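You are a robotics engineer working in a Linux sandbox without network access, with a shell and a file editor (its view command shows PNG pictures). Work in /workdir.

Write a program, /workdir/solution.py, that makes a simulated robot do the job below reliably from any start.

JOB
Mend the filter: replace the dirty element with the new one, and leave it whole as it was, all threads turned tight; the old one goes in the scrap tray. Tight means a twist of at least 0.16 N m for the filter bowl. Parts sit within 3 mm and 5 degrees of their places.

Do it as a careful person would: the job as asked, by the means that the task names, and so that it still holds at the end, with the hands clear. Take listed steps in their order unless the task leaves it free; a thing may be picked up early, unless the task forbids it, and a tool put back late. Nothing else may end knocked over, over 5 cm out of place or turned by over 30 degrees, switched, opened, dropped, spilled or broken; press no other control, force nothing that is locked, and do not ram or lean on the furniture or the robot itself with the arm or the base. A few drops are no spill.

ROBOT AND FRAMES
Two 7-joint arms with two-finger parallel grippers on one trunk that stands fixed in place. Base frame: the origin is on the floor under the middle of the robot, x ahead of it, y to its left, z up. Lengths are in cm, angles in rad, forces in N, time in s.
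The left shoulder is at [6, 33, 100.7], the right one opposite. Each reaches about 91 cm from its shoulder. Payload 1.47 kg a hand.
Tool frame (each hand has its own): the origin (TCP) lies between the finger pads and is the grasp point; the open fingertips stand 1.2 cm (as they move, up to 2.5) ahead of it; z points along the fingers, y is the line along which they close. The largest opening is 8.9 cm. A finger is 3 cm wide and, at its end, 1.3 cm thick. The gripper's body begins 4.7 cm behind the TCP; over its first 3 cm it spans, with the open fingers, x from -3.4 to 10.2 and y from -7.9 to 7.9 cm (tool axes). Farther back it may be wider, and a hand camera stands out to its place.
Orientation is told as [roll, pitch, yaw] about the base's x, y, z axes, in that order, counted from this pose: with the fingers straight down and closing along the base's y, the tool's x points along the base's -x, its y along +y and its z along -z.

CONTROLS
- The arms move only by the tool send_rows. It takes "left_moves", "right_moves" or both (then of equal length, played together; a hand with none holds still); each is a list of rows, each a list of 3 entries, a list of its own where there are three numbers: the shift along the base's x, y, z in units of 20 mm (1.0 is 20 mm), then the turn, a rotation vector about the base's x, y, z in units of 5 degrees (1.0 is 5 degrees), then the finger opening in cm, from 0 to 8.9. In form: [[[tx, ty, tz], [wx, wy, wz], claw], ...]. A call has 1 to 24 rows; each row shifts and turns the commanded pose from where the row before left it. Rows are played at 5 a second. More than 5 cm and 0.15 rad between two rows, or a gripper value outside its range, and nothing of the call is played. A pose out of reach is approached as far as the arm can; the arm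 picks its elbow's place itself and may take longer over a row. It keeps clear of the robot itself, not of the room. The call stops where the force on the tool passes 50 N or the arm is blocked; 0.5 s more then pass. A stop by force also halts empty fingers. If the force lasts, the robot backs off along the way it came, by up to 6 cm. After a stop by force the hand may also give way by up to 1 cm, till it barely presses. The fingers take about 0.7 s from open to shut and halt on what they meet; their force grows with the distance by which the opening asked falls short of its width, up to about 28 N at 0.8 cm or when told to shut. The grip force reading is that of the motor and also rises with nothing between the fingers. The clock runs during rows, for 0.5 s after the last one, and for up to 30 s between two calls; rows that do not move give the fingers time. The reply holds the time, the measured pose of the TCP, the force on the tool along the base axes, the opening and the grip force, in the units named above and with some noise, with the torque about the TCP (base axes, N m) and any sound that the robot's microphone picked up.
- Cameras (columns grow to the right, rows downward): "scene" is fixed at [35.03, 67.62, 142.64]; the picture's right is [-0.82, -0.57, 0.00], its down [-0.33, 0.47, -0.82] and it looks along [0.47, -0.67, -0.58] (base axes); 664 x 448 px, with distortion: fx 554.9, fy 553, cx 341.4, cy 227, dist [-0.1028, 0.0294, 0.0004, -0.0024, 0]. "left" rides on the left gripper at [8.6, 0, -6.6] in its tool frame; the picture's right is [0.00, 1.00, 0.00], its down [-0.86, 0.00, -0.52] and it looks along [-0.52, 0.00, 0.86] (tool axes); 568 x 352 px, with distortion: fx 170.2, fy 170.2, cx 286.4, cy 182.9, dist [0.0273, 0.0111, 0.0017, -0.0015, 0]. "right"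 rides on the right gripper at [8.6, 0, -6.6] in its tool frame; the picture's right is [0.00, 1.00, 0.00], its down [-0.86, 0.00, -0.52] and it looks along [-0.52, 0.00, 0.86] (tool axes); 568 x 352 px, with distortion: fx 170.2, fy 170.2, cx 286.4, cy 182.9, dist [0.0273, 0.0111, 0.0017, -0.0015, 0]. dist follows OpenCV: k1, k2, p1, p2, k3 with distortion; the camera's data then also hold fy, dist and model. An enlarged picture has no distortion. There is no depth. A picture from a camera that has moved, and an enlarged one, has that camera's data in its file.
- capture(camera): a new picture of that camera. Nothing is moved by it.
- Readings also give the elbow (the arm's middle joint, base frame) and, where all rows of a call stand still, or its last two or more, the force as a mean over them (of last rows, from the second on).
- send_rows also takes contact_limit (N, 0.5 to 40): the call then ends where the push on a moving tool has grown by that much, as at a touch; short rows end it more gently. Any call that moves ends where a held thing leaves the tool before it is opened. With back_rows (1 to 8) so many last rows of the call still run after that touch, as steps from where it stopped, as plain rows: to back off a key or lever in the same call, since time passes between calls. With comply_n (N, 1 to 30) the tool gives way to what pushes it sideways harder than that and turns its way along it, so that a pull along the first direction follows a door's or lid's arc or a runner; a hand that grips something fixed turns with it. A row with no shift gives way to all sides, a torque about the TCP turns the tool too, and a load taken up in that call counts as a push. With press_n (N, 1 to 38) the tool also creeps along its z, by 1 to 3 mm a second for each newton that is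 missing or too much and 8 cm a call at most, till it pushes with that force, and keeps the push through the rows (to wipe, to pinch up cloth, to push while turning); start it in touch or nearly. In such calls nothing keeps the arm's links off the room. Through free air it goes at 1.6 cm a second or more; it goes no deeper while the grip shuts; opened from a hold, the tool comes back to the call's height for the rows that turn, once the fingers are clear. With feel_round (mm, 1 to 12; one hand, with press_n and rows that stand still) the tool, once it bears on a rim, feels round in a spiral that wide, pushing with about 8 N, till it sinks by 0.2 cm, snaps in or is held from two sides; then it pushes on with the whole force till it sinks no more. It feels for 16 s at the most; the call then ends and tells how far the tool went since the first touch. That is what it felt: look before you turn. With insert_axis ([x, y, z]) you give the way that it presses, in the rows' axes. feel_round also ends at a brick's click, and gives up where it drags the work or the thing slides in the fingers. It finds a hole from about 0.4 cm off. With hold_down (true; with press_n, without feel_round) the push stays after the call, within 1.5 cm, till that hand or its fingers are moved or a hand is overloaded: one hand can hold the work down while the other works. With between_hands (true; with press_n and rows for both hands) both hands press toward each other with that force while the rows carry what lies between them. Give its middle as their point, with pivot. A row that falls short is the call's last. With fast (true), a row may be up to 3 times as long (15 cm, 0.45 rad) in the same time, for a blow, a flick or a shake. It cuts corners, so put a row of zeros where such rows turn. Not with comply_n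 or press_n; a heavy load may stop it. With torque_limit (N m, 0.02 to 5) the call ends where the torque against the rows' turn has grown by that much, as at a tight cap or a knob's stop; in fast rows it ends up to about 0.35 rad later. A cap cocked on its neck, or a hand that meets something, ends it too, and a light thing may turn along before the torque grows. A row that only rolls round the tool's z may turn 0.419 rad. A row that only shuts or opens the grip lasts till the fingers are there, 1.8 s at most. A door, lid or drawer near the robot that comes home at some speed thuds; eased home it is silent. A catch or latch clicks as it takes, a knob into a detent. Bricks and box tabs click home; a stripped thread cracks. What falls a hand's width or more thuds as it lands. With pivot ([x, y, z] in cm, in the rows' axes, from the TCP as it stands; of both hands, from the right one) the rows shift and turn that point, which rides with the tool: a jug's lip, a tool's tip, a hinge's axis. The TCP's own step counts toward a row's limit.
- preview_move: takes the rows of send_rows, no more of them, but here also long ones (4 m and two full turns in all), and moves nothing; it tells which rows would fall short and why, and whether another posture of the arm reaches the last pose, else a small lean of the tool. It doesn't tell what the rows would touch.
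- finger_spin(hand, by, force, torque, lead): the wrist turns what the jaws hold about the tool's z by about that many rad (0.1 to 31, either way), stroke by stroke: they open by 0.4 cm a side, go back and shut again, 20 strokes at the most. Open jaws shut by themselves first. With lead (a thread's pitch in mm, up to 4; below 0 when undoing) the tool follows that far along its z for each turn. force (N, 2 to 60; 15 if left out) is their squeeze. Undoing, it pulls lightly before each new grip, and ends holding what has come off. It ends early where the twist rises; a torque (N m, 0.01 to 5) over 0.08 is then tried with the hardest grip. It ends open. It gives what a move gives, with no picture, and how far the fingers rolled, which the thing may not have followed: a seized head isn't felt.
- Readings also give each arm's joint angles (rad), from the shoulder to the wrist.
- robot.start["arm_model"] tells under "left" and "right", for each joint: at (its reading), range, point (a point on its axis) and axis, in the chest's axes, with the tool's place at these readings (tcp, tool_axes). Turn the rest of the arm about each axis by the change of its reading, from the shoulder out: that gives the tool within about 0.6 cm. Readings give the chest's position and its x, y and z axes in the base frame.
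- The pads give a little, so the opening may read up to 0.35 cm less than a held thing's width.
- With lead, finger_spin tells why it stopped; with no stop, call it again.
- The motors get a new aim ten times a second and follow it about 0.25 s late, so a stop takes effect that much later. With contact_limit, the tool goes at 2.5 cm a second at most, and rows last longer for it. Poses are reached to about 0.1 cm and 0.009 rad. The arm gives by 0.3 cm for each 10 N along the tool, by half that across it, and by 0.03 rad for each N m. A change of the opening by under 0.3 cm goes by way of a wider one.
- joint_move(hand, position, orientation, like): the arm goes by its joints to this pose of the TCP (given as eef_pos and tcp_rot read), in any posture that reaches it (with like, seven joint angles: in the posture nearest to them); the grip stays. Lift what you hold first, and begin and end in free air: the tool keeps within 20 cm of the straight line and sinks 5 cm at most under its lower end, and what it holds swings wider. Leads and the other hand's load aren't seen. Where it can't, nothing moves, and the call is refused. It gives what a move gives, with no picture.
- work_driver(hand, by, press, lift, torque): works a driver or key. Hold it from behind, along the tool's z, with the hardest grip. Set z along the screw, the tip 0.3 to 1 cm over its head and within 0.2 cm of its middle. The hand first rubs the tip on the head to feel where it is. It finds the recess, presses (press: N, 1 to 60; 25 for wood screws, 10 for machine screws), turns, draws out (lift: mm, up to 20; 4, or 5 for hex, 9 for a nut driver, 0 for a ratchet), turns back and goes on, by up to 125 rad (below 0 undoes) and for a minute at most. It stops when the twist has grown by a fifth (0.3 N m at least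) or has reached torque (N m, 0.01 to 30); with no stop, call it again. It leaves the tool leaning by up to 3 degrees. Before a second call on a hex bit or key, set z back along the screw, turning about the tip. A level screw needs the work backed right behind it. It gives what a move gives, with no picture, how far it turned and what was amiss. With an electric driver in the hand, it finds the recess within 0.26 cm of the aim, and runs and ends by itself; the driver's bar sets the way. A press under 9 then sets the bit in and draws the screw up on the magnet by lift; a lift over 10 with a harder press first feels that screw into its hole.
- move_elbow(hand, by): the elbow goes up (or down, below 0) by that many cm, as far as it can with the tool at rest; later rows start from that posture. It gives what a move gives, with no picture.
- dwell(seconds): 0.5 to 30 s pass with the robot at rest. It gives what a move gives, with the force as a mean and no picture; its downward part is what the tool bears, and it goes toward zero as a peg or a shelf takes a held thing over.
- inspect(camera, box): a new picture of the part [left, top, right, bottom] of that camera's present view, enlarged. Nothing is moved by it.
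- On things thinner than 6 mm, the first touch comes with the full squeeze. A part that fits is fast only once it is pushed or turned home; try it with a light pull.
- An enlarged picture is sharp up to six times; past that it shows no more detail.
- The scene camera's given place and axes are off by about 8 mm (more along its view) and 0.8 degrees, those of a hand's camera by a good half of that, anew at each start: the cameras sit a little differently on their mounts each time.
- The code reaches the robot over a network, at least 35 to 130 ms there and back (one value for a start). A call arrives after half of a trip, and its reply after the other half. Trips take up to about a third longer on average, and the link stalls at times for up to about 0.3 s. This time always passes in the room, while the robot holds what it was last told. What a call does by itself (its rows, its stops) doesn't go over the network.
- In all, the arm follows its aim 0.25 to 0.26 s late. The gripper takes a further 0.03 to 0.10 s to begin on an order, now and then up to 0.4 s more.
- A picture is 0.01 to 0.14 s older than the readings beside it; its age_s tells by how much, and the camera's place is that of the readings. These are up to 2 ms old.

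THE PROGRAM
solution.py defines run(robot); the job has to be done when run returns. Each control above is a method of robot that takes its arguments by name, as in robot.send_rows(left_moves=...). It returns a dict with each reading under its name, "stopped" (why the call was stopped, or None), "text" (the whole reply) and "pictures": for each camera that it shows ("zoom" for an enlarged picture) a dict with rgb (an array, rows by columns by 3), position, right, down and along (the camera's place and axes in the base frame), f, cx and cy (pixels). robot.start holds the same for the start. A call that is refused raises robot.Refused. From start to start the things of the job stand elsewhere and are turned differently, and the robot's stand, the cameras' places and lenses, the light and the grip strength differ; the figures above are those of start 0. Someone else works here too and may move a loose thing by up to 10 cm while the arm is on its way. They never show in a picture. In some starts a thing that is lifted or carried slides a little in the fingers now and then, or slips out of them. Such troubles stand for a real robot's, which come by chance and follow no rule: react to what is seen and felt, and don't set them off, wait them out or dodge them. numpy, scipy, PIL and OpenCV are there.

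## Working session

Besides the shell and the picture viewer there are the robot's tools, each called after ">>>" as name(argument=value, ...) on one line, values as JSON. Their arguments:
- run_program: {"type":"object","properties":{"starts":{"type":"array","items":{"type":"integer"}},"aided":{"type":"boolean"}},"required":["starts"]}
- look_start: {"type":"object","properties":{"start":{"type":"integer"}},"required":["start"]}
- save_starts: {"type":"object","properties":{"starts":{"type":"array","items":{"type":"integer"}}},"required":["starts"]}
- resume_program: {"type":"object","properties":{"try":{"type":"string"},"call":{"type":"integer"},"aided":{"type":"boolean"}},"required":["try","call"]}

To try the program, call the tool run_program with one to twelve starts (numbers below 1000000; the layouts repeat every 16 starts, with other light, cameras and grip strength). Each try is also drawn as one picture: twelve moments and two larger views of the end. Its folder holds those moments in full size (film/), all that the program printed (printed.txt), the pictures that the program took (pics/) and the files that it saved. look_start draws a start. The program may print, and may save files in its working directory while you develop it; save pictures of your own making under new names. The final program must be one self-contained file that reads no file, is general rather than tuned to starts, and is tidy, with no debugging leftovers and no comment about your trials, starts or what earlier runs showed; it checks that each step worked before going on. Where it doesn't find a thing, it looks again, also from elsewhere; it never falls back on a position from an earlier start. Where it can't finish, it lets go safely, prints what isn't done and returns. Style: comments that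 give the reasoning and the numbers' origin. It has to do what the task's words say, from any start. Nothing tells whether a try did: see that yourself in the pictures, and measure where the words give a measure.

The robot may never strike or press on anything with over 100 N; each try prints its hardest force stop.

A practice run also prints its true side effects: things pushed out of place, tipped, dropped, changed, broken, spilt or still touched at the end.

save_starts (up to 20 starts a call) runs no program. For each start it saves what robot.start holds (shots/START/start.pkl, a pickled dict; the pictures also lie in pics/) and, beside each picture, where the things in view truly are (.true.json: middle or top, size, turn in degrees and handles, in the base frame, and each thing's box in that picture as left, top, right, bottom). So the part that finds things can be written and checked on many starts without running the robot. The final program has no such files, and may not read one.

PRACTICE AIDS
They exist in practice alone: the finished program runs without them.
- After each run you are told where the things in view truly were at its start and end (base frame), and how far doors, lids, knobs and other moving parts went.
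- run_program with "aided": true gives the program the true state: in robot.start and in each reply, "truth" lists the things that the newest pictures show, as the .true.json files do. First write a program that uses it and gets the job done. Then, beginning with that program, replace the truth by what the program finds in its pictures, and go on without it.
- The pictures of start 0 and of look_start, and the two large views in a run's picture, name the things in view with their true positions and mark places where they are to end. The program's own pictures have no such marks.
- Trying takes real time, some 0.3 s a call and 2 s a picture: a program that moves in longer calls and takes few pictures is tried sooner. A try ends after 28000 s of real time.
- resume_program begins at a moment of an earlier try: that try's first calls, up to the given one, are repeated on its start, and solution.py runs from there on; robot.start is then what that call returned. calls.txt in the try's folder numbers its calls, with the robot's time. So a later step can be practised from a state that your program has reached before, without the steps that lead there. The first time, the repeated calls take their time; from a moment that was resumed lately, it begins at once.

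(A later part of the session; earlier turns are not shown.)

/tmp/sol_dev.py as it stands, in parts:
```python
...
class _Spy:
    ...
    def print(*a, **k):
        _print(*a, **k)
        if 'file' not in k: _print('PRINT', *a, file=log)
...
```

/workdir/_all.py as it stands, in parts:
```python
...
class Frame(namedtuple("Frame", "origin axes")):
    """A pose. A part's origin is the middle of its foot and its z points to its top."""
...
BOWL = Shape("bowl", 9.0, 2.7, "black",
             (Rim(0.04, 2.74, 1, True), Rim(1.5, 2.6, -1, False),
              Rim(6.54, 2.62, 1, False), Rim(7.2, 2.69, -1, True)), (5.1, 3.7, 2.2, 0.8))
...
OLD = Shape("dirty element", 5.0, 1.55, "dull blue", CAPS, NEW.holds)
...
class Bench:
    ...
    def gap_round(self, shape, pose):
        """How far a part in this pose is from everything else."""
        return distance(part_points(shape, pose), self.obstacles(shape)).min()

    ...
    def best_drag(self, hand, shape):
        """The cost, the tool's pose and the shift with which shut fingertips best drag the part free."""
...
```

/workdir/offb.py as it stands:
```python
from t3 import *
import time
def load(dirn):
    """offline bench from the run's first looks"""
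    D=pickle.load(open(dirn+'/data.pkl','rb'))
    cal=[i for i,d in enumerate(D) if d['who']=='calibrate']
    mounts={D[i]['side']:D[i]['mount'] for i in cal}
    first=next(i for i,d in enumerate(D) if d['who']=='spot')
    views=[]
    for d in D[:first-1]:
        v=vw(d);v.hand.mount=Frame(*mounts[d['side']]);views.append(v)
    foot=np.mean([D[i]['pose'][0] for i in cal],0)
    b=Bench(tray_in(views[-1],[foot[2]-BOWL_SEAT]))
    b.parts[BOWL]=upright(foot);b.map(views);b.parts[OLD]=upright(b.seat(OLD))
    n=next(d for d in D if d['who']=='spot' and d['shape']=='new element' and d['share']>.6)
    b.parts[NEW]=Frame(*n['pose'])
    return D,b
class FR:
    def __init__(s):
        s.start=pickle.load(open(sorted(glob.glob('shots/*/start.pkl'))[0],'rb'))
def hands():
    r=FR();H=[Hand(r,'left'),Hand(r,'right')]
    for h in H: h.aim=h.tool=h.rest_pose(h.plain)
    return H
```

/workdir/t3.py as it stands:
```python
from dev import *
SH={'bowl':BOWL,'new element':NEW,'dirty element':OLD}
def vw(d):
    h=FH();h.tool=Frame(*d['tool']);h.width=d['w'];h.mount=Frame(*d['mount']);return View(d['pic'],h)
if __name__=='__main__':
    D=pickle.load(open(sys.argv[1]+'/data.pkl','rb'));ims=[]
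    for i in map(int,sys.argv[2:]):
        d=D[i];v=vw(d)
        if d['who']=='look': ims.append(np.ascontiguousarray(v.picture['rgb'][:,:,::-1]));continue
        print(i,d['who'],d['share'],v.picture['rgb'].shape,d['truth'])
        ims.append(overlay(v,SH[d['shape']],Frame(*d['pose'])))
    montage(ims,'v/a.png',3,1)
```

>>> run_program(starts=[16,17,18,19,20,21,22,23,24,25,26,27], aided=true)

```text
start 16: the program ran to its end; ended at 542 s after 363 calls; force stops 0; side effects: none; picture: runs/024_start16/film.png
truly, at the start (base frame, cm): element middle [72.9, 20.5, 76.5], turned 51.0 degrees; filter bowl middle [68.5, 4.0, 83.0], turned -90.0 degrees; dirty element middle [68.5, 4.0, 82.0], turned -90.0 degrees; filter scrap top [62.3, -18.3, 74.4], turned -122.0 degrees; scrap tray middle [62.3, -18.3, 75.7], turned -122.0 degrees
truly, at the end (base frame, cm): element middle [68.5, 3.9, 82.0], turned 67.0 degrees; filter bowl middle [68.5, 4.0, 83.0], turned -99.0 degrees; dirty element middle [62.6, -18.9, 76.0], turned 60.0 degrees; filter scrap top [62.4, -18.3, 74.4], turned -122.0 degrees; scrap tray middle [62.4, -18.3, 75.7], turned -122.0 degrees
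done: find the parts
the bowl has left the fingers
done: take the bowl off
the dirty element has left the fingers
done: put the dirty element in the scrap tray
done: fit the new element
the bowl has left the fingers
the bowl was turned down with 0.26 N m
done: screw the bowl on tight

start 17: the program ran to its end; ended at 464 s after 300 calls; force stops 0; side effects: none; picture: runs/024_start17/film.png
truly, at the start (base frame, cm): element middle [69.8, 25.3, 76.5], turned -150.0 degrees; filter bowl middle [68.5, 14.0, 83.0], turned -90.0 degrees; dirty element middle [68.5, 14.0, 82.0], turned -90.0 degrees; filter scrap top [61.0, -12.1, 74.4], turned -73.0 degrees; scrap tray middle [61.0, -12.1, 75.7], turned -73.0 degrees
truly, at the end (base frame, cm): 
done: find the parts
done: take the bowl off
the dirty element has left the fingers
done: put the dirty element in the scrap tray
the new element has left the fingers
done: fit the new element
the bowl has left the fingers
the bowl was turned down with 0.27 N m
done: screw the bowl on tight

start 18: the program ran to its end; ended at 449 s after 284 calls; force stops 0; side effects: none; picture: runs/024_start18/film.png
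truly, at the start (base frame, cm): element middle [55.7, 18.1, 76.5], turned 82.0 degrees; filter bowl middle [68.5, 4.0, 83.0], turned -90.0 degrees; dirty element middle [68.5, 4.0, 82.0], turned -90.0 degrees; filter scrap top [60.8, -19.1, 74.4], turned -61.0 degrees
truly, at the end (base frame, cm): element middle [68.6, 4.0, 82.0], turned -46.0 degrees; filter bowl middle [68.5, 4.0, 83.0], turned -89.0 degrees; dirty element middle [60.8, -19.2, 76.9], turned 135.0 degrees; filter scrap top [60.8, -19.1, 74.4], turned -61.0 degrees; scrap tray middle [60.8, -19.1, 75.7], turned -61.0 degrees
done: find the parts
the bowl has left the fingers
done: take the bowl off
done: put the dirty element in the scrap tray
the new element has left the fingers
done: fit the new element
the bowl was turned down with 0.26 N m
done: screw the bowl on tight

start 19: the program ran to its end; ended at 367 s after 305 calls; force stops 0; side effects: filter bowl on the floor; picture: runs/024_start19/film.png
truly, at the start (base frame, cm): element middle [74.7, 17.4, 76.5], turned -155.0 degrees; filter bowl middle [68.5, 9.0, 83.0], turned -90.0 degrees; dirty element middle [68.5, 9.0, 82.0], turned -90.0 degrees; filter scrap top [67.0, -20.7, 74.4], turned -95.0 degrees; plastic cup middle [35.0, 83.0, 90.8], turned -81.0 degrees; plastic cup middle [22.0, 83.0, 90.8], turned -90.0 degrees; cup stack middle [35.0, 83.0, 87.7], turned -81.0 degrees; cup stack middle [22.0, 83.0, 87.7], turned -90.0 degrees; scrap tray middle [67.0, -20.7, 75.7], turned -95.0 degrees; plastic cup middle [35.0, 96.0, 90.8], turned -63.0 degrees; plastic cup middle [22.0, 96.0, 90.8], turned -72.0 degrees; cup stack middle [35.0, 96.0, 87.7], turned -63.0 degrees; cup stack middle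 [22.0, 96.0, 87.7], turned -72.0 degrees
truly, at the end (base frame, cm): element middle [74.7, 17.4, 76.5], turned -155.0 degrees; dirty element middle [68.5, 9.0, 82.0], turned -90.0 degrees; filter scrap top [67.0, -20.7, 74.4], turned -95.0 degrees; scrap tray middle [67.0, -20.7, 75.7], turned -95.0 degrees
done: find the parts
the bowl has left the fingers
stopped, as the bowl was not found. Not done: take the bowl off; put the dirty element in the scrap tray; fit the new element; screw the bowl on tight

start 20: the program ran to its end; ended at 706 s after 435 calls; force stops 0; side effects: none; picture: runs/024_start20/film.png
truly, at the start (base frame, cm): element middle [70.4, 29.2, 76.5], turned -156.0 degrees; filter bowl middle [68.5, 14.0, 83.0], turned -90.0 degrees; dirty element middle [68.5, 14.0, 82.0], turned -90.0 degrees; filter scrap top [63.1, -8.5, 74.4], turned -81.0 degrees; scrap tray middle [63.1, -8.5, 75.7], turned -81.0 degrees
truly, at the end (base frame, cm): element middle [68.4, 14.0, 82.0], turned -144.0 degrees; filter bowl middle [68.5, 14.0, 83.0], turned -90.0 degrees; dirty element middle [63.4, -8.4, 76.9], turned -165.0 degrees; filter scrap top [63.1, -8.5, 74.4], turned -81.0 degrees; scrap tray middle [63.1, -8.5, 75.7], turned -81.0 degrees
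done: find the parts
the bowl has left the fingers
done: take the bowl off
done: put the dirty element in the scrap tray
the new element has left the fingers
done: fit the new element
the bowl has left the fingers
the bowl was turned down with 0.25 N m
done: screw the bowl on tight

start 21: the program ran to its end; ended at 2030 s after 1521 calls; force stops 0; side effects: filter old was dropped, not set down; picture: runs/024_start21/film.png
truly, at the start (base frame, cm): element middle [73.5, 13.4, 76.5], turned -32.0 degrees; filter bowl middle [68.5, 4.0, 83.0], turned -90.0 degrees; dirty element middle [68.5, 4.0, 82.0], turned -90.0 degrees; filter scrap top [61.1, -13.6, 74.4], turned -110.0 degrees; scrap tray middle [61.1, -13.6, 75.7], turned -110.0 degrees
truly, at the end (base frame, cm): element middle [73.5, 13.4, 76.5], turned -32.0 degrees; filter bowl middle [60.6, 15.0, 78.5], turned -33.0 degrees; dirty element middle [20.3, -4.7, 6.1], turned -111.0 degrees; filter scrap top [61.1, -13.6, 74.4], turned -110.0 degrees; scrap tray middle [61.1, -13.6, 75.7], turned -110.0 degrees
done: find the parts
done: take the bowl off
the left hand did not get where it was sent
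the dirty element has left the fingers
stopped, as the dirty element could not be put in its place. Not done: put the dirty element in the scrap tray; fit the new element; screw the bowl on tight

start 22: the program ran to its end; ended at 388 s after 275 calls; force stops 1, the hardest at 50 N; side effects: filter old was dropped, not set down; picture: runs/024_start22/film.png
truly, at the start (base frame, cm): element middle [70.6, 14.0, 76.5], turned 18.0 degrees; filter bowl middle [68.5, 4.0, 83.0], turned -90.0 degrees; dirty element middle [68.5, 4.0, 82.0], turned -90.0 degrees; filter scrap top [61.9, -14.6, 74.4], turned -113.0 degrees; scrap tray middle [61.9, -14.6, 75.7], turned -113.0 degrees
truly, at the end (base frame, cm): element middle [68.5, 4.0, 82.0], turned 2.0 degrees; filter bowl middle [59.2, 27.1, 78.5], turned 137.0 degrees; dirty element middle [62.1, -14.4, 76.9], turned -105.0 degrees; filter scrap top [61.9, -14.6, 74.4], turned -113.0 degrees; scrap tray middle [61.9, -14.6, 75.7], turned -113.0 degrees
done: find the parts
the bowl has left the fingers
done: take the bowl off
the dirty element has left the fingers
done: put the dirty element in the scrap tray
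done: fit the new element
the left hand did not get where it was sent
stopped, as the bowl could not be put in its place. Not done: screw the bowl on tight

start 23: the program ran to its end; ended at 295 s after 178 calls; force stops 0; side effects: filter old was dropped, not set down; picture: runs/024_start23/film.png
truly, at the start (base frame, cm): element middle [65.1, 32.1, 76.5], turned 103.0 degrees; filter bowl middle [68.5, 4.0, 83.0], turned -90.0 degrees; dirty element middle [68.5, 4.0, 82.0], turned -90.0 degrees; filter scrap top [72.0, -24.4, 74.4], turned -64.0 degrees
truly, at the end (base frame, cm): element middle [65.1, 32.1, 76.5], turned 103.0 degrees; filter bowl middle [60.4, -7.0, 78.5], turned 44.0 degrees; dirty element middle [72.6, -3.6, 75.6], turned -82.0 degrees; filter scrap top [72.0, -24.4, 74.4], turned -64.0 degrees; scrap tray middle [72.0, -24.4, 75.7], turned -64.0 degrees
done: find the parts
the bowl has left the fingers
done: take the bowl off
the dirty element has left the fingers
stopped, as the right hand did not get where it was sent. Not done: put the dirty element in the scrap tray; fit the new element; screw the bowl on tight

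start 24: the program ran to its end; ended at 515 s after 307 calls; force stops 0; side effects: none; picture: runs/024_start24/film.png
truly, at the start (base frame, cm): element middle [59.4, 19.7, 76.5], turned -43.0 degrees; filter bowl middle [68.5, 9.0, 83.0], turned -90.0 degrees; dirty element middle [68.5, 9.0, 82.0], turned -90.0 degrees; filter scrap top [67.2, -14.3, 74.4], turned -60.0 degrees; scrap tray middle [67.2, -14.3, 75.7], turned -60.0 degrees
truly, at the end (base frame, cm): element middle [68.5, 8.9, 82.0], turned -57.0 degrees; filter bowl middle [68.5, 9.0, 83.0], turned -90.0 degrees; dirty element middle [67.3, -14.1, 76.9], turned -107.0 degrees; filter scrap top [67.2, -14.3, 74.4], turned -60.0 degrees; scrap tray middle [67.2, -14.3, 75.7], turned -60.0 degrees
done: find the parts
the bowl has left the fingers
done: take the bowl off
done: put the dirty element in the scrap tray
the left hand did not get where it was sent
done: fit the new element
the bowl has left the fingers
the bowl was turned down with 0.27 N m
done: screw the bowl on tight

start 25: the program ran to its end; ended at 405 s after 269 calls; force stops 0; side effects: none; picture: runs/024_start25/film.png
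truly, at the start (base frame, cm): element middle [77.0, 27.3, 76.5], turned -43.0 degrees; filter bowl middle [68.5, 4.0, 83.0], turned -90.0 degrees; dirty element middle [68.5, 4.0, 82.0], turned -90.0 degrees; filter scrap top [61.8, -16.1, 74.4], turned -93.0 degrees; plastic cup middle [35.0, 78.0, 90.8], turned -81.0 degrees; plastic cup middle [22.0, 78.0, 90.8], turned -90.0 degrees; cup stack middle [35.0, 78.0, 87.7], turned -81.0 degrees; cup stack middle [22.0, 78.0, 87.7], turned -90.0 degrees; plastic cup middle [35.0, 91.0, 90.8], turned -63.0 degrees; cup stack middle [35.0, 91.0, 87.7], turned -63.0 degrees; cup stack middle [22.0, 91.0, 87.7], turned -72.0 degrees; duct tape middle [55.0, 85.0, 82.4], turned 0.0 degrees; scrap tray middle [61.8, -16.1, 75.7], turned -93.0 degrees
truly, at the end (base frame, cm): element middle [68.4, 4.0, 82.0], turned -81.0 degrees; filter bowl middle [68.5, 4.0, 83.0], turned -89.0 degrees; dirty element middle [63.3, -15.1, 76.0], turned 177.0 degrees; filter scrap top [61.8, -16.1, 74.4], turned -93.0 degrees; scrap tray middle [61.8, -16.1, 75.7], turned -93.0 degrees
done: find the parts
done: take the bowl off
the dirty element has left the fingers
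done: put the dirty element in the scrap tray
the new element has left the fingers
done: fit the new element
the bowl has left the fingers
the bowl was turned down with 0.25 N m
done: screw the bowl on tight

start 26: the program ran to its end; ended at 212 s after 141 calls; force stops 0; side effects: filter old was dropped, not set down; picture: runs/024_start26/film.png
truly, at the start (base frame, cm): element middle [76.3, 25.6, 76.5], turned 71.0 degrees; filter bowl middle [68.5, 14.0, 83.0], turned -90.0 degrees; dirty element middle [68.5, 14.0, 82.0], turned -90.0 degrees; filter scrap top [67.9, -13.8, 74.4], turned -107.0 degrees; scrap tray middle [67.9, -13.8, 75.7], turned -107.0 degrees
truly, at the end (base frame, cm): element middle [76.3, 25.6, 76.5], turned 71.0 degrees; filter bowl middle [61.4, 1.8, 78.5], turned -43.0 degrees; dirty element middle [64.6, -4.0, 75.6], turned 98.0 degrees; filter scrap top [67.9, -13.8, 74.4], turned -107.0 degrees; scrap tray middle [67.9, -13.8, 75.7], turned -107.0 degrees
done: find the parts
done: take the bowl off
the dirty element has left the fingers
stopped, as the dirty element is where the fingers cannot get at it. Not done: put the dirty element in the scrap tray; fit the new element; screw the bowl on tight

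start 27: the program ran to its end; ended at 615 s after 499 calls; force stops 0; side effects: none; picture: runs/024_start27/film.png
truly, at the start (base frame, cm): element middle [62.3, 10.6, 76.5], turned -168.0 degrees; filter bowl middle [68.5, -1.0, 83.0], turned -90.0 degrees; dirty element middle [68.5, -1.0, 82.0], turned -90.0 degrees; filter scrap top [70.3, -23.0, 74.4], turned -79.0 degrees; scrap tray middle [70.3, -23.0, 75.7], turned -79.0 degrees
truly, at the end (base frame, cm): element middle [61.3, -1.0, 75.6], turned 90.0 degrees; filter bowl middle [59.5, -10.8, 78.5], turned 96.0 degrees; dirty element middle [70.2, -22.9, 76.9], turned -105.0 degrees; filter scrap top [70.3, -23.0, 74.4], turned -79.0 degrees; scrap tray middle [70.3, -23.0, 75.7], turned -79.0 degrees
done: find the parts
the bowl has left the fingers
done: take the bowl off
done: put the dirty element in the scrap tray
stopped, as the new element could not be put in its place. Not done: fit the new element; screw the bowl on tight
```

```bash
cd /workdir && cat > ctx.sh <<'EOF'
#!/bin/bash
# ctx.sh DIR pattern nth before after [width] : context, without low-share fits
n=$(grep -n -- "$2" $1/log.txt | sed -n ${3}p | cut -d: -f1)
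(sed -n "1,${n}p" $1/log.txt | grep -v "share 0\.[0-3]" | tail -$4; sed -n "$((n+1)),\$p" $1/log.txt | grep -v "share 0\.[0-3]" | head -$5) | sed -e 's/stopped in row \([0-9]*\) (\(left\|right\) hand): /r\1 /' -e 's/the force on the tool changed by as much as was asked.*/touch/' -e 's/, /,/g' -e 's/ Tz \S* / /' -e 's/approached as far as the arm can//' -e 's/the commanded pose is now the measured one//'| cut -c1-${6:-230}
EOF
chmod +x ctx.sh; echo == 21; ./ctx.sh runs/024_start21 "did not get" 1 6 14; echo == 22; ./ctx.sh runs/024_start22 "DROP scrap" 1 1 9;  ./ctx.sh runs/024_start22 "did not get" 1 6 24
```

```text
== 21
113 175.1 l take/grip/set_fingers 3 [68.45,3.99,82.65] [0.0,0.006,-1.573] F [0.8,0.5,-0.3] w 3.06 q [0.759,0.562,1.25,1.772]  
114 176.5 l pick_up/take/probe 4 [68.45,4.06,84.65] [0.0,0.006,-1.573] F [-0.3,0.4,-0.1] w 3.06 q [0.754,0.55,1.286,1.778]  
115 177.9 l travel/cross/move 1 [68.32,4.09,86.08] [-0.001,0.006,-1.573] F [0.4,0.5,-1.2] w 3.06 q [0.752,0.539,1.316,1.785]  
DROP scrap_old_element row 0 of 24 ['move','play']
116 180.1 l travel/cross/move 5 [67.88,2.52,86.32] [0.005,0.0,-1.728] F [4.1,-0.8,0.5] w 3.04 q [0.757,0.518,1.309,1.662]  
PRINT the left hand did not get where it was sent
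117 183.9 l persist/recover/probe 8 [67.7,2.54,94.18] [-0.004,0.001,-1.726] F [0.0,0.6,-0.6] w 2.85 q [0.682,0.487,1.534,1.716]  
118 185.8 l park/cross/move 5 [67.4,2.78,105.64] [0.134,-0.04,-1.73] F [-0.1,0.4,-0.5] w 2.85 q [0.693,0.456,1.564,1.726]  
119 189.8 l park/cross/move 17 [41.82,32.99,105.6] [-0.004,0.002,-1.271] F [0.0,-0.4,-1.2] w 2.85 q [0.955,-0.379,1.456,2.241]  
120 196.1 l recover/park/unfold 0 [41.99,32.96,105.72] [0.0,0.0,0.4] F [-0.6,-0.9,0.5] w 2.85 q [0.175,-0.058,1.372,-2.686]  
121 199.8 l travel/cross/move 21 [54.2,2.69,105.82] [0.0,0.007,-0.131] F [-1.4,-2.1,-1.0] w 0.0 q [0.457,-0.038,1.464,-2.688] STOP r15 the held thing left the tool;  >> heard: thud
PRINT the dirty element has left the fingers
122 201.2 l persist/recover/set_fingers 3 [54.26,3.05,105.88] [-0.004,0.0,-0.127] F [0.8,0.4,0.2] w 1.0 q [0.454,-0.038,1.452,-2.69]  
123 205.1 l persist/recover/probe 8 [54.34,3.08,113.83] [-0.004,0.0,-0.127] F [-0.1,0.7,-0.7] w 1.0 q [0.466,-0.054,1.731,-2.686]  
124 206.9 l persist/recover/set_fingers 3 [54.33,3.08,113.86] [-0.004,0.0,-0.127] F [0.4,-0.1,-0.2] w 8.88 q [0.466,-0.054,1.731,-2.686]  
   FIT 34 spot dirty element left share 0.94 [73.44,13.6,76.52] tilt 0.1 err [53.14,18.3,70.42] (90,-111.0) 
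   FIT 48 spot dirty element left share 0.93 [73.45,13.6,76.51] tilt 0.1 err [53.15,18.3,70.41] (90,-111.0) 
   FIT 55 spot dirty element left share 0.40 [55.22,-8.34,77.05] tilt 20.8 err [34.92,-3.64,70.95] (90,-111.0) 
155 226.9 l travel/cross/move 1 [54.33,3.08,113.86] [-0.004,0.0,-0.16] F [0.6,0.4,0.3] w 8.88 q [0.463,-0.056,1.731,-2.717]  
156 228.7 l travel/cross/move 5 [54.19,3.07,93.91] [0.0,-0.005,-0.162] F [-0.1,0.5,-0.4] w 8.88 q [0.417,-0.063,1.117,-2.705]  
== 22
DROP scrap_old_element row 0 of 2 ['move','play']
123 202.4 l travel/cross/move 5 [62.09,-14.48,84.76] [0.0,-0.154,-0.267] F [0.2,-0.2,-0.3] w 0.0 q [0.709,-0.103,1.11,-2.648]  
PRINT the dirty element has left the fingers
124 203.8 l persist/recover/set_fingers 3 [62.09,-14.48,84.76] [0.0,-0.154,-0.267] F [-0.1,-0.1,0.4] w 1.03 q [0.709,-0.103,1.11,-2.648]  
125 207.6 l persist/recover/probe 8 [62.09,-14.44,92.82] [0.0,-0.154,-0.267] F [-0.5,-0.1,-0.3] w 1.03 q [0.709,-0.106,1.342,-2.663]  
126 209.5 l persist/recover/set_fingers 3 [62.09,-14.44,92.78] [0.0,-0.154,-0.267] F [0.3,0.1,-0.1] w 8.88 q [0.709,-0.106,1.342,-2.663]  
   FIT 35 spot dirty element left share 0.94 [62.18,-14.33,76.72] tilt 0.0 err [0.08,0.07,-0.18] (0,-105.0) 
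130 212.1 l travel/cross/move 1 [62.05,-14.32,93.98] [-0.007,-0.157,-0.265] F [0.5,0.6,-0.3] w 8.88 q [0.705,-0.103,1.361,-2.667]  
131 214.4 l travel/cross/move 8 [59.72,13.93,94.29] [0.0,-0.005,0.053] F [-0.7,-0.4,0.4] w 8.88 q [0.387,0.017,1.127,-2.759]  
   FIT 37 spot bowl left share 0.89 [59.57,13.8,78.53] tilt 0.0 err [-0.03,0.1,0.03] (0,-82.0) 
   FIT 86 check_load bowl left share 0.71 [68.4,4.01,91.41] tilt 0.4 err [0.1,0.01,0.21] (0,-95.0) 
      INHAND true [0.11,-0.02,0.75] was [0.15,0.0,0.63] tool tilt 0.4
227 327.1 l carry/put/move 1 [68.2,4.04,91.96] [0.005,-0.005,2.623] F [0.2,0.2,-0.6] w 5.18 q [0.653,0.4,1.438,-0.232]  
DROP put_bowl_on row 4 of 13 ['probe','play']
228 330.1 l carry/put/probe 9 [68.22,4.16,89.1] [0.006,-0.009,2.625] F [-1.7,1.6,0.4] w 4.75 q [0.665,0.4,1.367,-0.243]  
PRINT the left hand did not get where it was sent
229 331.4 l persist/recover/probe 8 [68.21,4.16,89.08] [0.006,-0.011,2.625] F [1.0,1.2,-0.2] w 4.75 q [0.663,0.396,1.367,-0.241] STOP r2 touch
230 333.7 l park/cross/move 7 [67.37,4.37,105.56] [-0.009,0.138,2.623] F [0.3,0.1,-0.1] w 4.75 q [0.654,0.34,1.508,-0.208]  
231 337.6 l park/cross/move 16 [41.82,32.78,105.55] [-0.005,0.005,3.056] F [0.3,-0.2,-1.0] w 4.75 q [0.75,-0.284,1.405,0.194]  
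232 341.6 l recover/park/unfold 0 [42.01,32.95,105.62] [-0.002,-0.002,0.398] F [-0.5,-0.4,-0.1] w 4.75 q [0.171,-0.056,1.365,-2.688]  
233 344.8 l travel/cross/move 11 [60.91,14.9,105.78] [-0.002,0.0,0.106] F [0.2,-0.1,-0.8] w 4.75 q [0.321,0.003,1.47,-2.719]  
234 347.3 l travel/cross/move 9 [60.63,15.08,85.0] [-0.004,-0.002,0.106] F [-0.3,-0.6,-0.7] w 4.75 q [0.295,-0.01,0.911,-2.71]  
      INHAND true [0.43,-0.02,5.48] was [0.19,-0.07,0.53] tool tilt 0.1
238 350.4 l carry/put/probe 10 [60.66,15.05,84.06] [-0.002,0.0,0.106] F [0.2,0.3,0.7] w 4.75 q [0.293,-0.014,0.892,-2.709] STOP r4 touch
      INHAND true [0.47,0.01,5.46] was [0.19,-0.07,0.53] tool tilt 0.1
242 353.3 l carry/put/probe 3 [60.61,15.15,85.02] [-0.004,0.0,0.108] F [0.7,-0.4,-0.4] w 4.75 q [0.29,-0.014,0.913,-2.71]  
243 355.3 l travel/cross/move 6 [57.79,0.98,84.99] [0.002,-0.005,-0.163] F [0.9,0.9,-1.9] w 4.75 q [0.443,-0.098,0.976,-2.69]  
      INHAND true [0.47,-0.07,5.45] was [0.19,-0.07,0.53] tool tilt 0.3
247 358.5 l carry/put/probe 10 [57.68,1.05,84.02] [0.002,-0.005,-0.164] F [-0.3,-0.3,-0.9] w 4.75 q [0.44,-0.101,0.951,-2.688] STOP r4 touch
   FIT 94 check_load bowl left share 0.45 [57.59,1.11,84.8] tilt 0.3 err [0.29,0.01,6.2] (1,106.0) 
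      INHAND true [0.41,-0.01,5.42] was [0.19,-0.07,0.53] tool tilt 0.3
251 361.3 l carry/put/probe 3 [57.83,1.09,85.05] [0.0,-0.005,-0.163] F [0.0,0.1,-0.7] w 4.75 q [0.436,-0.101,0.976,-2.691]  
252 364.3 l travel/cross/move 10 [70.67,21.14,85.09] [0.0,0.002,0.367] F [0.4,0.4,-0.3] w 4.75 q [0.168,-0.014,1.107,-2.585]  
      INHAND true [0.47,0.03,5.46] was [0.19,-0.07,0.53] tool tilt 0.1
256 367.4 l carry/put/probe 10 [70.63,21.03,84.03] [0.0,0.0,0.367] F [-0.7,0.4,0.5] w 4.75 q [0.168,-0.017,1.082,-2.583] STOP r4 touch
      INHAND true [0.43,0.03,5.42] was [0.19,-0.07,0.53] tool tilt 0.2
260 370.2 l carry/put/probe 3 [70.68,21.11,85.01] [0.0,0.002,0.367] F [-0.5,-0.4,-0.4] w 4.75 q [0.164,-0.019,1.107,-2.583]  
261 372.2 l travel/cross/move 6 [59.72,27.27,85.24] [-0.002,0.0,0.365] F [-0.1,-0.1,-0.8] w 4.75 q [0.077,-0.012,0.864,-2.662]  
      INHAND true [0.43,-0.01,5.46] was [0.19,-0.07,0.53] tool tilt 0.2
265 375.3 l carry/put/probe 10 [59.78,27.31,84.01] [-0.002,-0.002,0.365] F [-0.5,0.2,0.0] w 4.75 q [0.075,-0.017,0.834,-2.66] STOP r5 touch
```

```bash
cd /workdir && echo == 23; ./ctx.sh runs/024_start23 "did not get" 1 16 2; echo == 26; ./ctx.sh runs/024_start26 "cannot get" 1 10 0;  echo == 27; ./ctx.sh runs/024_start27 "DROP fit" 1 1 36 190
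```

```text
== 23
   FIT 43 spot dirty element right share 0.93 [68.52,4.0,82.17] tilt 0.1 err [0.02,-0.0,0.17] (0,-90.0) 
156 260.6 r take/grip/set_fingers 3 [68.36,3.98,84.6] [-0.005,0.154,-2.365] F [2.7,-2.3,0.5] w 3.01 q [0.504,0.019,1.033,-0.264]  
157 261.9 r pick_up/take/probe 4 [68.51,3.94,86.72] [-0.006,0.152,-2.363] F [-0.1,-0.4,0.3] w 3.01 q [0.503,0.019,1.087,-0.265]  
158 263.4 r travel/cross/move 1 [68.44,4.01,88.28] [-0.005,0.154,-2.363] F [0.7,-0.4,-0.1] w 3.01 q [0.504,0.017,1.122,-0.262]  
DROP scrap_old_element row 3 of 12 ['move','play']
159 266.4 r travel/cross/move 8 [69.63,-7.79,88.16] [-0.003,0.148,-2.466] F [0.8,-0.2,-0.1] w 0.0 q [0.354,0.049,0.984,-0.337]  
PRINT the dirty element has left the fingers
160 267.8 r persist/recover/set_fingers 3 [69.63,-7.8,88.16] [-0.003,0.148,-2.466] F [-0.3,0.2,0.6] w 1.02 q [0.354,0.049,0.984,-0.337]  
161 271.6 r persist/recover/probe 8 [69.61,-7.76,96.13] [-0.002,0.15,-2.466] F [0.1,0.3,-0.1] w 1.02 q [0.353,0.042,1.178,-0.325]  
162 273.3 r persist/recover/set_fingers 3 [69.61,-7.77,96.15] [-0.002,0.152,-2.466] F [0.4,-0.8,0.7] w 8.83 q [0.353,0.042,1.178,-0.325]  
   FIT 49 spot dirty element right share 0.99 [72.65,-3.53,75.7] tilt 90.0 err [0.05,0.07,0.1] (90,-82.0) 
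170 282.0 r travel/cross/move 19 [60.37,-6.9,96.16] [0.003,0.007,0.054] F [0.3,-0.4,0.2] w 8.89 q [0.131,-0.201,1.264,-2.63]  
171 282.9 r travel/cross/move 1 [60.42,-6.86,93.93] [0.003,0.007,0.052] F [-0.1,0.1,0.8] w 8.83 q [0.129,-0.208,1.21,-2.623]  
   FIT 51 spot bowl right share 0.92 [60.46,-6.95,78.63] tilt 0.0 err [0.06,0.05,0.13] (0,44.0) 
175 287.3 r travel/cross/move 12 [64.88,29.16,94.05] [0.3,-0.607,0.325] F [-0.7,-0.2,-0.5] w 8.88 q [0.77,-0.265,0.836,-2.698]  >> right hand out of reach,: row 11 (row 11: the arm is stretched; short by 1.2 cm and 0.035 rad)
PRINT stopped,as the right hand did not get where it was sent. Not done: put the dirty element in the scrap tray; fit the new element; screw the bowl on tight
176 288.8 r park/cross/move 3 [64.91,29.04,105.61] [0.396,-0.738,0.262] F [-1.4,-0.1,-0.6] w 8.88 q [0.714,-0.298,0.688,-2.651]  
177 293.0 r park/cross/move 18 [41.77,-33.05,105.63] [0.002,-0.005,-1.204] F [-0.4,0.0,0.0] w 8.88 q [-0.094,0.028,1.363,-1.967]  
== 26
   FIT 34 spot dirty element left share 0.88 [76.32,25.88,76.28] tilt 1.0 err [11.72,29.88,0.68] (90,98.0) 
   FIT 38 spot dirty element left share 0.90 [64.74,-4.07,75.78] tilt 88.6 err [0.14,-0.07,0.18] (90,98.0) 
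127 195.4 l travel/cross/move 24 [61.72,1.6,96.59] [-0.002,-0.016,0.011] F [-0.5,-0.2,0.4] w 8.79 q [0.492,-0.026,1.312,-2.604]  
128 196.2 l travel/cross/move 1 [61.43,2.0,96.52] [0.002,0.0,-0.108] F [-0.3,0.0,-0.2] w 8.79 q [0.473,-0.035,1.328,-2.723]  
129 197.1 l travel/cross/move 1 [61.73,2.01,94.35] [-0.002,-0.002,-0.115] F [0.0,0.3,0.3] w 8.79 q [0.466,-0.037,1.271,-2.73]  
   FIT 40 spot bowl left share 0.85 [61.47,1.83,78.58] tilt 0.0 err [0.07,0.03,0.08] (0,-43.0) 
133 200.9 l travel/cross/move 8 [76.69,26.0,94.21] [-0.019,-0.053,0.299] F [0.3,0.0,0.3] w 8.79 q [0.106,0.017,1.482,-2.749]  
134 201.6 l travel/cross/move 1 [76.68,25.98,94.2] [-0.019,-0.053,0.299] F [0.0,0.1,0.7] w 8.79 q [0.108,0.017,1.48,-2.749]  
   FIT 42 spot new element left share 0.93 [76.34,25.57,76.74] tilt 0.0 err [0.04,-0.03,0.24] (0,71.0) 
PRINT stopped,as the dirty element is where the fingers cannot get at it. Not done: put the dirty element in the scrap tray; fit the new element; screw the bowl on tight
== 27
DROP fit_new_element row 1 of 3 ['creep_to','play']
342 486.8 r carry/put/creep_to 6 [68.52,-0.96,85.61] [-0.004,-0.009,-0.005] F [0.3,-0.1,0.7] w 3.07 q [0.487,0.014,1.288,-2.665]  
343 487.9 r carry/put/probe 16 [68.55,-0.98,85.61] [-0.004,-0.009,-0.005] F [0.0,-0.4,-0.1] w 3.07 q [0.485,0.012,1.29,-2.665] STOP r3 touch
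      INHAND true [0.09,-0.02,3.61] was [0.05,0.02,0.75] tool tilt 0.6
347 490.6 r carry/put/probe 3 [68.57,-0.98,86.79] [-0.004,-0.009,-0.005] F [-0.5,-0.1,-0.4] w 3.07 q [0.485,0.01,1.319,-2.665]  
348 492.8 r travel/cross/move 6 [59.65,9.09,86.8] [0.005,-0.003,0.264] F [-0.9,0.0,0.1] w 3.17 q [0.63,-0.045,1.216,-2.721]  
349 493.8 r travel/cross/move 2 [59.75,9.08,83.24] [0.003,-0.003,0.264] F [0.2,0.0,-0.4] w 3.17 q [0.625,-0.054,1.143,-2.717]  
      INHAND true [-0.84,-0.54,4.16] was [0.05,0.02,0.75] tool tilt 0.2
353 497.2 r carry/put/probe 10 [59.6,8.97,81.05] [0.003,-0.005,0.264] F [0.3,0.5,0.8] w 3.11 q [0.621,-0.059,1.087,-2.712] STOP r6 touch
      INHAND true [-0.78,-0.52,4.15] was [0.05,0.02,0.75] tool tilt 0.3
357 500.3 r carry/put/probe 5 [59.5,8.99,83.17] [0.003,-0.003,0.264] F [-0.1,-0.5,-0.4] w 3.11 q [0.62,-0.061,1.131,-2.712]  
358 501.4 r travel/cross/move 2 [59.48,9.11,86.96] [0.003,-0.005,0.264] F [0.3,0.9,-0.5] w 3.11 q [0.62,-0.065,1.216,-2.709]  
359 503.3 r travel/cross/move 6 [68.51,-1.0,86.7] [-0.006,-0.007,-0.005] F [-1.0,-0.8,0.2] w 3.0 q [0.463,-0.035,1.323,-2.649]  
      INHAND true [1.31,-0.01,3.97] was [0.05,0.02,0.75] tool tilt 0.4
363 506.2 r carry/put/probe 3 [68.49,-0.98,86.5] [-0.005,-0.007,-0.005] F [0.5,-0.4,0.3] w 3.0 q [0.461,-0.037,1.312,-2.648] STOP r3 touch
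      INHAND true [1.51,-0.03,3.89] was [0.05,0.02,0.75] tool tilt 0.5
367 508.6 r carry/put/probe 1 [68.48,-0.96,86.89] [-0.005,-0.007,-0.004] F [0.2,-0.2,-0.2] w 3.0 q [0.461,-0.037,1.323,-2.649]  
368 509.5 r travel/cross/move 1 [68.49,-0.97,86.87] [0.004,-0.003,-0.003] F [0.3,0.4,0.0] w 3.0 q [0.457,-0.031,1.321,-2.653]  
      INHAND true [1.52,0.02,3.87] was [0.05,0.02,0.75] tool tilt 0.2
372 512.4 r carry/put/probe 3 [68.56,-1.04,86.25] [0.002,-0.002,-0.003] F [0.6,-0.1,-0.9] w 3.0 q [0.454,-0.033,1.309,-2.653] STOP r3 touch
      INHAND true [1.47,0.02,3.86] was [0.05,0.02,0.75] tool tilt 0.2
376 515.0 r carry/put/probe 2 [68.48,-0.94,86.83] [0.002,-0.003,-0.003] F [-0.6,-0.1,-0.7] w 3.0 q [0.456,-0.035,1.323,-2.651]  
377 515.9 r travel/cross/move 1 [68.49,-0.95,86.82] [0.002,-0.003,-0.003] F [0.6,-0.4,-0.3] w 3.0 q [0.456,-0.035,1.323,-2.651]  
      INHAND true [1.5,0.04,3.82] was [0.05,0.02,0.75] tool tilt 0.2
381 518.9 r carry/put/probe 3 [68.46,-0.98,86.16] [0.002,-0.002,-0.003] F [0.1,0.2,-0.4] w 3.0 q [0.454,-0.037,1.304,-2.649] STOP r3 touch
      INHAND true [1.49,0.06,3.8] was [0.05,0.02,0.75] tool tilt 0.3
385 521.5 r carry/put/probe 2 [68.51,-1.08,86.95] [0.004,-0.003,-0.003] F [-0.2,-0.3,-0.3] w 3.0 q [0.452,-0.037,1.323,-2.651]  
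386 522.5 r travel/cross/move 1 [68.62,-1.08,86.85] [-0.005,-0.005,-0.005] F [0.4,0.0,-0.2] w 3.0 q [0.457,-0.044,1.33,-2.649]  
      INHAND true [1.56,-0.01,3.87] was [0.05,0.02,0.75] tool tilt 0.5
390 525.5 r carry/put/probe 3 [68.56,-1.07,86.16] [-0.005,-0.007,-0.003] F [0.0,-0.5,0.0] w 3.0 q [0.456,-0.045,1.307,-2.648] STOP r3 touch
      INHAND true [1.51,-0.02,3.76] was [0.05,0.02,0.75] tool tilt 0.5
394 528.3 r carry/put/probe 2 [68.6,-1.08,86.88] [-0.005,-0.007,-0.003] F [0.4,-0.3,-0.3] w 3.0 q [0.456,-0.045,1.326,-2.648]  
395 529.2 r travel/cross/move 1 [68.55,-0.98,86.85] [-0.005,-0.007,-0.003] F [-0.3,-0.1,0.1] w 3.0 q [0.457,-0.047,1.326,-2.646]  
      INHAND true [1.59,0.0,3.84] was [0.05,0.02,0.75] tool tilt 0.5
399 532.2 r carry/put/probe 3 [68.45,-0.96,85.95] [-0.005,-0.009,0.003] F [0.7,0.3,-0.2] w 3.0 q [0.456,-0.051,1.295,-2.651] STOP r3 touch
      INHAND true [1.57,-0.03,3.72] was [0.05,0.02,0.75] tool tilt 0.5
403 534.6 r carry/put/probe 2 [68.47,-0.93,86.9] [-0.005,-0.007,0.003] F [-0.6,0.2,0.1] w 3.0 q [0.456,-0.051,1.321,-2.651]  
```

```bash
cd /workdir && for s in 16 17 25; do echo == $s; awk '/^DROP scrap/{f=1} /done: put the dirty/{f=0} f' runs/024_start$s/log.txt | grep -v "share 0\.[0-4]" | sed -e 's/ F \[.*\] Tz.* q / q /' | cut -c1-130 | grep -A1 "dirty\|grip\|DROP" | grep -v "^--" | head -14; done;  ./ctx.sh runs/023_start48 "DROP scrap" 1 3 2
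cat > t19.py <<'EOF'
from offb import *
D,b=load('runs/024_start26');H=hands()
b.parts[OLD]=Frame(*D[38]['pose']);b.parts[BOWL]=Frame(*D[40]['pose'])
print(b.parts[OLD],b.tray)
for h in H: print(b.best_drag(h,OLD))
print(b.gap_round(OLD,b.parts[OLD]))
EOF
python3 t19.py
```

```text
== 16
DROP scrap_old_element row 2 of 10 ['move', 'play']
126 214.2 r travel/cross/move 7 [66.08, -5.27, 88.25] [0.007, -0.131, -0.192] q [0.442, -0.099, 0.986, -2.445]  
PRINT the dirty element has left the fingers
127 215.7 r persist/recover/set_fingers 3 [66.07, -5.27, 88.24] [0.007, -0.131, -0.192] q [0.442, -0.099, 0.986, -2.445]  
   FIT 36 spot dirty element right share 0.98 [72.89, 20.68, 76.54] tilt 0.5 err [22.79, 18.58, 1.04] (91, 148.0) 
   FIT 52 spot dirty element right share 0.98 [72.89, 20.68, 76.54] tilt 0.5 err [22.79, 18.58, 1.04] (91, 148.0) 
164 251.3 r travel/cross/move 3 [65.75, -4.81, 96.1] [-0.004, -0.005, 0.037] q [0.387, -0.072, 1.391, -2.704]  
   FIT 68 spot dirty element right share 0.96 [72.79, 20.55, 76.75] tilt 0.0 err [22.69, 18.45, 1.25] (91, 148.0) 
183 271.9 r travel/cross/move 20 [65.68, -5.01, 94.04] [-0.005, 0.0, -2.71] q [0.665, 0.276, 1.354, -0.122]  
   FIT 88 spot dirty element right share 0.92 [50.15, 1.95, 75.67] tilt 90.0 err [0.05, -0.15, 0.17] (91, 148.0) 
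192 282.8 r travel/cross/move 24 [62.59, 7.11, 94.04] [-0.003, -0.002, -0.887] q [0.628, 0.024, 1.525, -1.646]  
   FIT 94 spot dirty element right share 0.90 [50.05, 1.89, 75.4] tilt 90.0 err [-0.05, -0.21, -0.1] (91, 148.0) 
209 310.2 r pick_up/take/move 1 [49.58, 1.31, 80.59] [0.002, -0.002, -2.167] q [1.051, 0.29, 0.806, -0.499]  
   FIT 96 spot dirty element right share 0.86 [50.02, 1.82, 75.44] tilt 90.0 err [-0.08, -0.28, -0.06] (91, 148.0) 
== 17
DROP scrap_old_element row 1 of 2 ['move', 'play']
113 179.8 l travel/cross/move 6 [68.23, 13.92, 87.78] [-0.005, -0.005, -1.569] q [0.785, 0.618, 1.269, 1.562]  
PRINT the dirty element has left the fingers
114 181.1 l persist/recover/set_fingers 3 [68.23, 13.92, 87.78] [-0.005, -0.005, -1.569] q [0.785, 0.618, 1.269, 1.562]  
   FIT 33 spot dirty element left share 0.97 [68.44, 13.91, 81.96] tilt 0.4 err [-0.06, -0.09, -0.04] (0, -92.0) 
120 193.5 l travel/cross/move 24 [65.98, 9.81, 95.82] [0.0, 0.0, 2.971] q [0.712, 0.354, 1.368, 0.021]  
   FIT 39 spot dirty element left share 0.88 [68.53, 14.04, 82.02] tilt 0.0 err [0.03, 0.04, 0.02] (0, -92.0) 
137 222.4 l pick_up/take/move 1 [68.65, 13.87, 88.11] [0.005, -0.002, 0.263] q [0.393, 0.098, 1.171, -2.63]  
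   FIT 41 spot dirty element left share 0.75 [68.34, 14.0, 82.28] tilt 1.0 err [-0.16, 0.0, 0.28] (0, -92.0) 
142 228.3 l take/grip/set_fingers 3 [68.72, 13.98, 82.81] [0.007, -0.002, 0.263] q [0.384, 0.096, 1.058, -2.632]  
143 230.4 l pick_up/take/probe 4 [68.8, 13.96, 84.82] [0.005, -0.001, 0.264] q [0.379, 0.091, 1.1, -2.63]  
   FIT 44 check_load dirty element left share 0.96 [61.18, -12.09, 82.01] tilt 0.8 err [-0.12, 0.01, 0.21] (1, -92.0) 
      INHAND true [0.22, 0.01, 0.78] was [0.36, -0.0, 0.53] tool tilt 1.0
   FIT 46 spot dirty element left share 0.99 [61.38, -12.1, 76.89] tilt 0.0 err [0.08, 0.0, -0.01] (0, -92.0) 
== 25
DROP scrap_old_element row 6 of 9 ['move', 'play']
111 179.4 l travel/cross/move 11 [62.39, -13.89, 88.38] [0.004, 0.138, 2.99] q [0.869, 0.286, 1.262, 0.463]  
PRINT the dirty element has left the fingers
112 180.8 l persist/recover/set_fingers 3 [62.39, -13.89, 88.38] [0.004, 0.138, 2.99] q [0.869, 0.286, 1.262, 0.463]  
   FIT 38 spot dirty element left share 0.83 [63.21, -15.2, 75.86] tilt 90.0 err [-0.09, -0.1, -0.14] (90, 177.0) 
123 196.4 l travel/cross/move 24 [60.69, 13.67, 96.37] [-0.005, -0.007, 0.19] q [0.443, 0.051, 1.194, -2.644]  
147 247.5 r pick_up/take/probe 4 [68.55,3.96,86.73] [-0.008,0.126,-2.363] F [-0.2,-0.2,-0.6] w 2.99 q [0.515,0.031,1.154,-0.267]  
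148 248.9 r travel/cross/move 1 [68.54,3.96,88.27] [-0.008,0.127,-2.363] F [0.5,-0.3,0.2] w 2.99 q [0.513,0.03,1.189,-0.265]  
DROP scrap_old_element row 9 of 10
149 252.9 r travel/cross/move 14 [62.17,-18.09,88.29] [-0.002,0.145,2.873] F [0.3,0.0,0.2] w 0.01 q [0.524,0.037,0.803,0.524]  >> heard: thud
PRINT the dirty element has left the fingers
Frame(origin=array([62.27, -4.43, 75.72]), axes=array([[ 0.06, -0.13,  0.99],
       [-0.25,  0.96,  0.14],
       [-0.97, -0.26,  0.02]])) Frame(origin=array([ 67.9 , -13.66,  74.11]), axes=array([[ 0.29, -0.96,  0.  ],
       [ 0.96,  0.29,  0.  ],
       [ 0.  ,  0.  ,  1.  ]]))
(np.float64(inf), Frame(origin=array([63.7 , -4.67, 79.83]), axes=array([[-0.84,  0.55,  0.  ],
       [ 0.55,  0.84,  0.  ],
       [ 0.  ,  0.  , -1.  ]])), array([4.16, 2.4 , 0.  ]))
(np.float64(inf), Frame(origin=array([63.7 , -4.67, 79.83]), axes=array([[-0.9 , -0.44,  0.  ],
       [-0.44,  0.9 ,  0.  ],
       [ 0.  ,  0.  , -1.  ]])), array([4.16, 2.4 , 0.  ]))
-0.087346169122541
```

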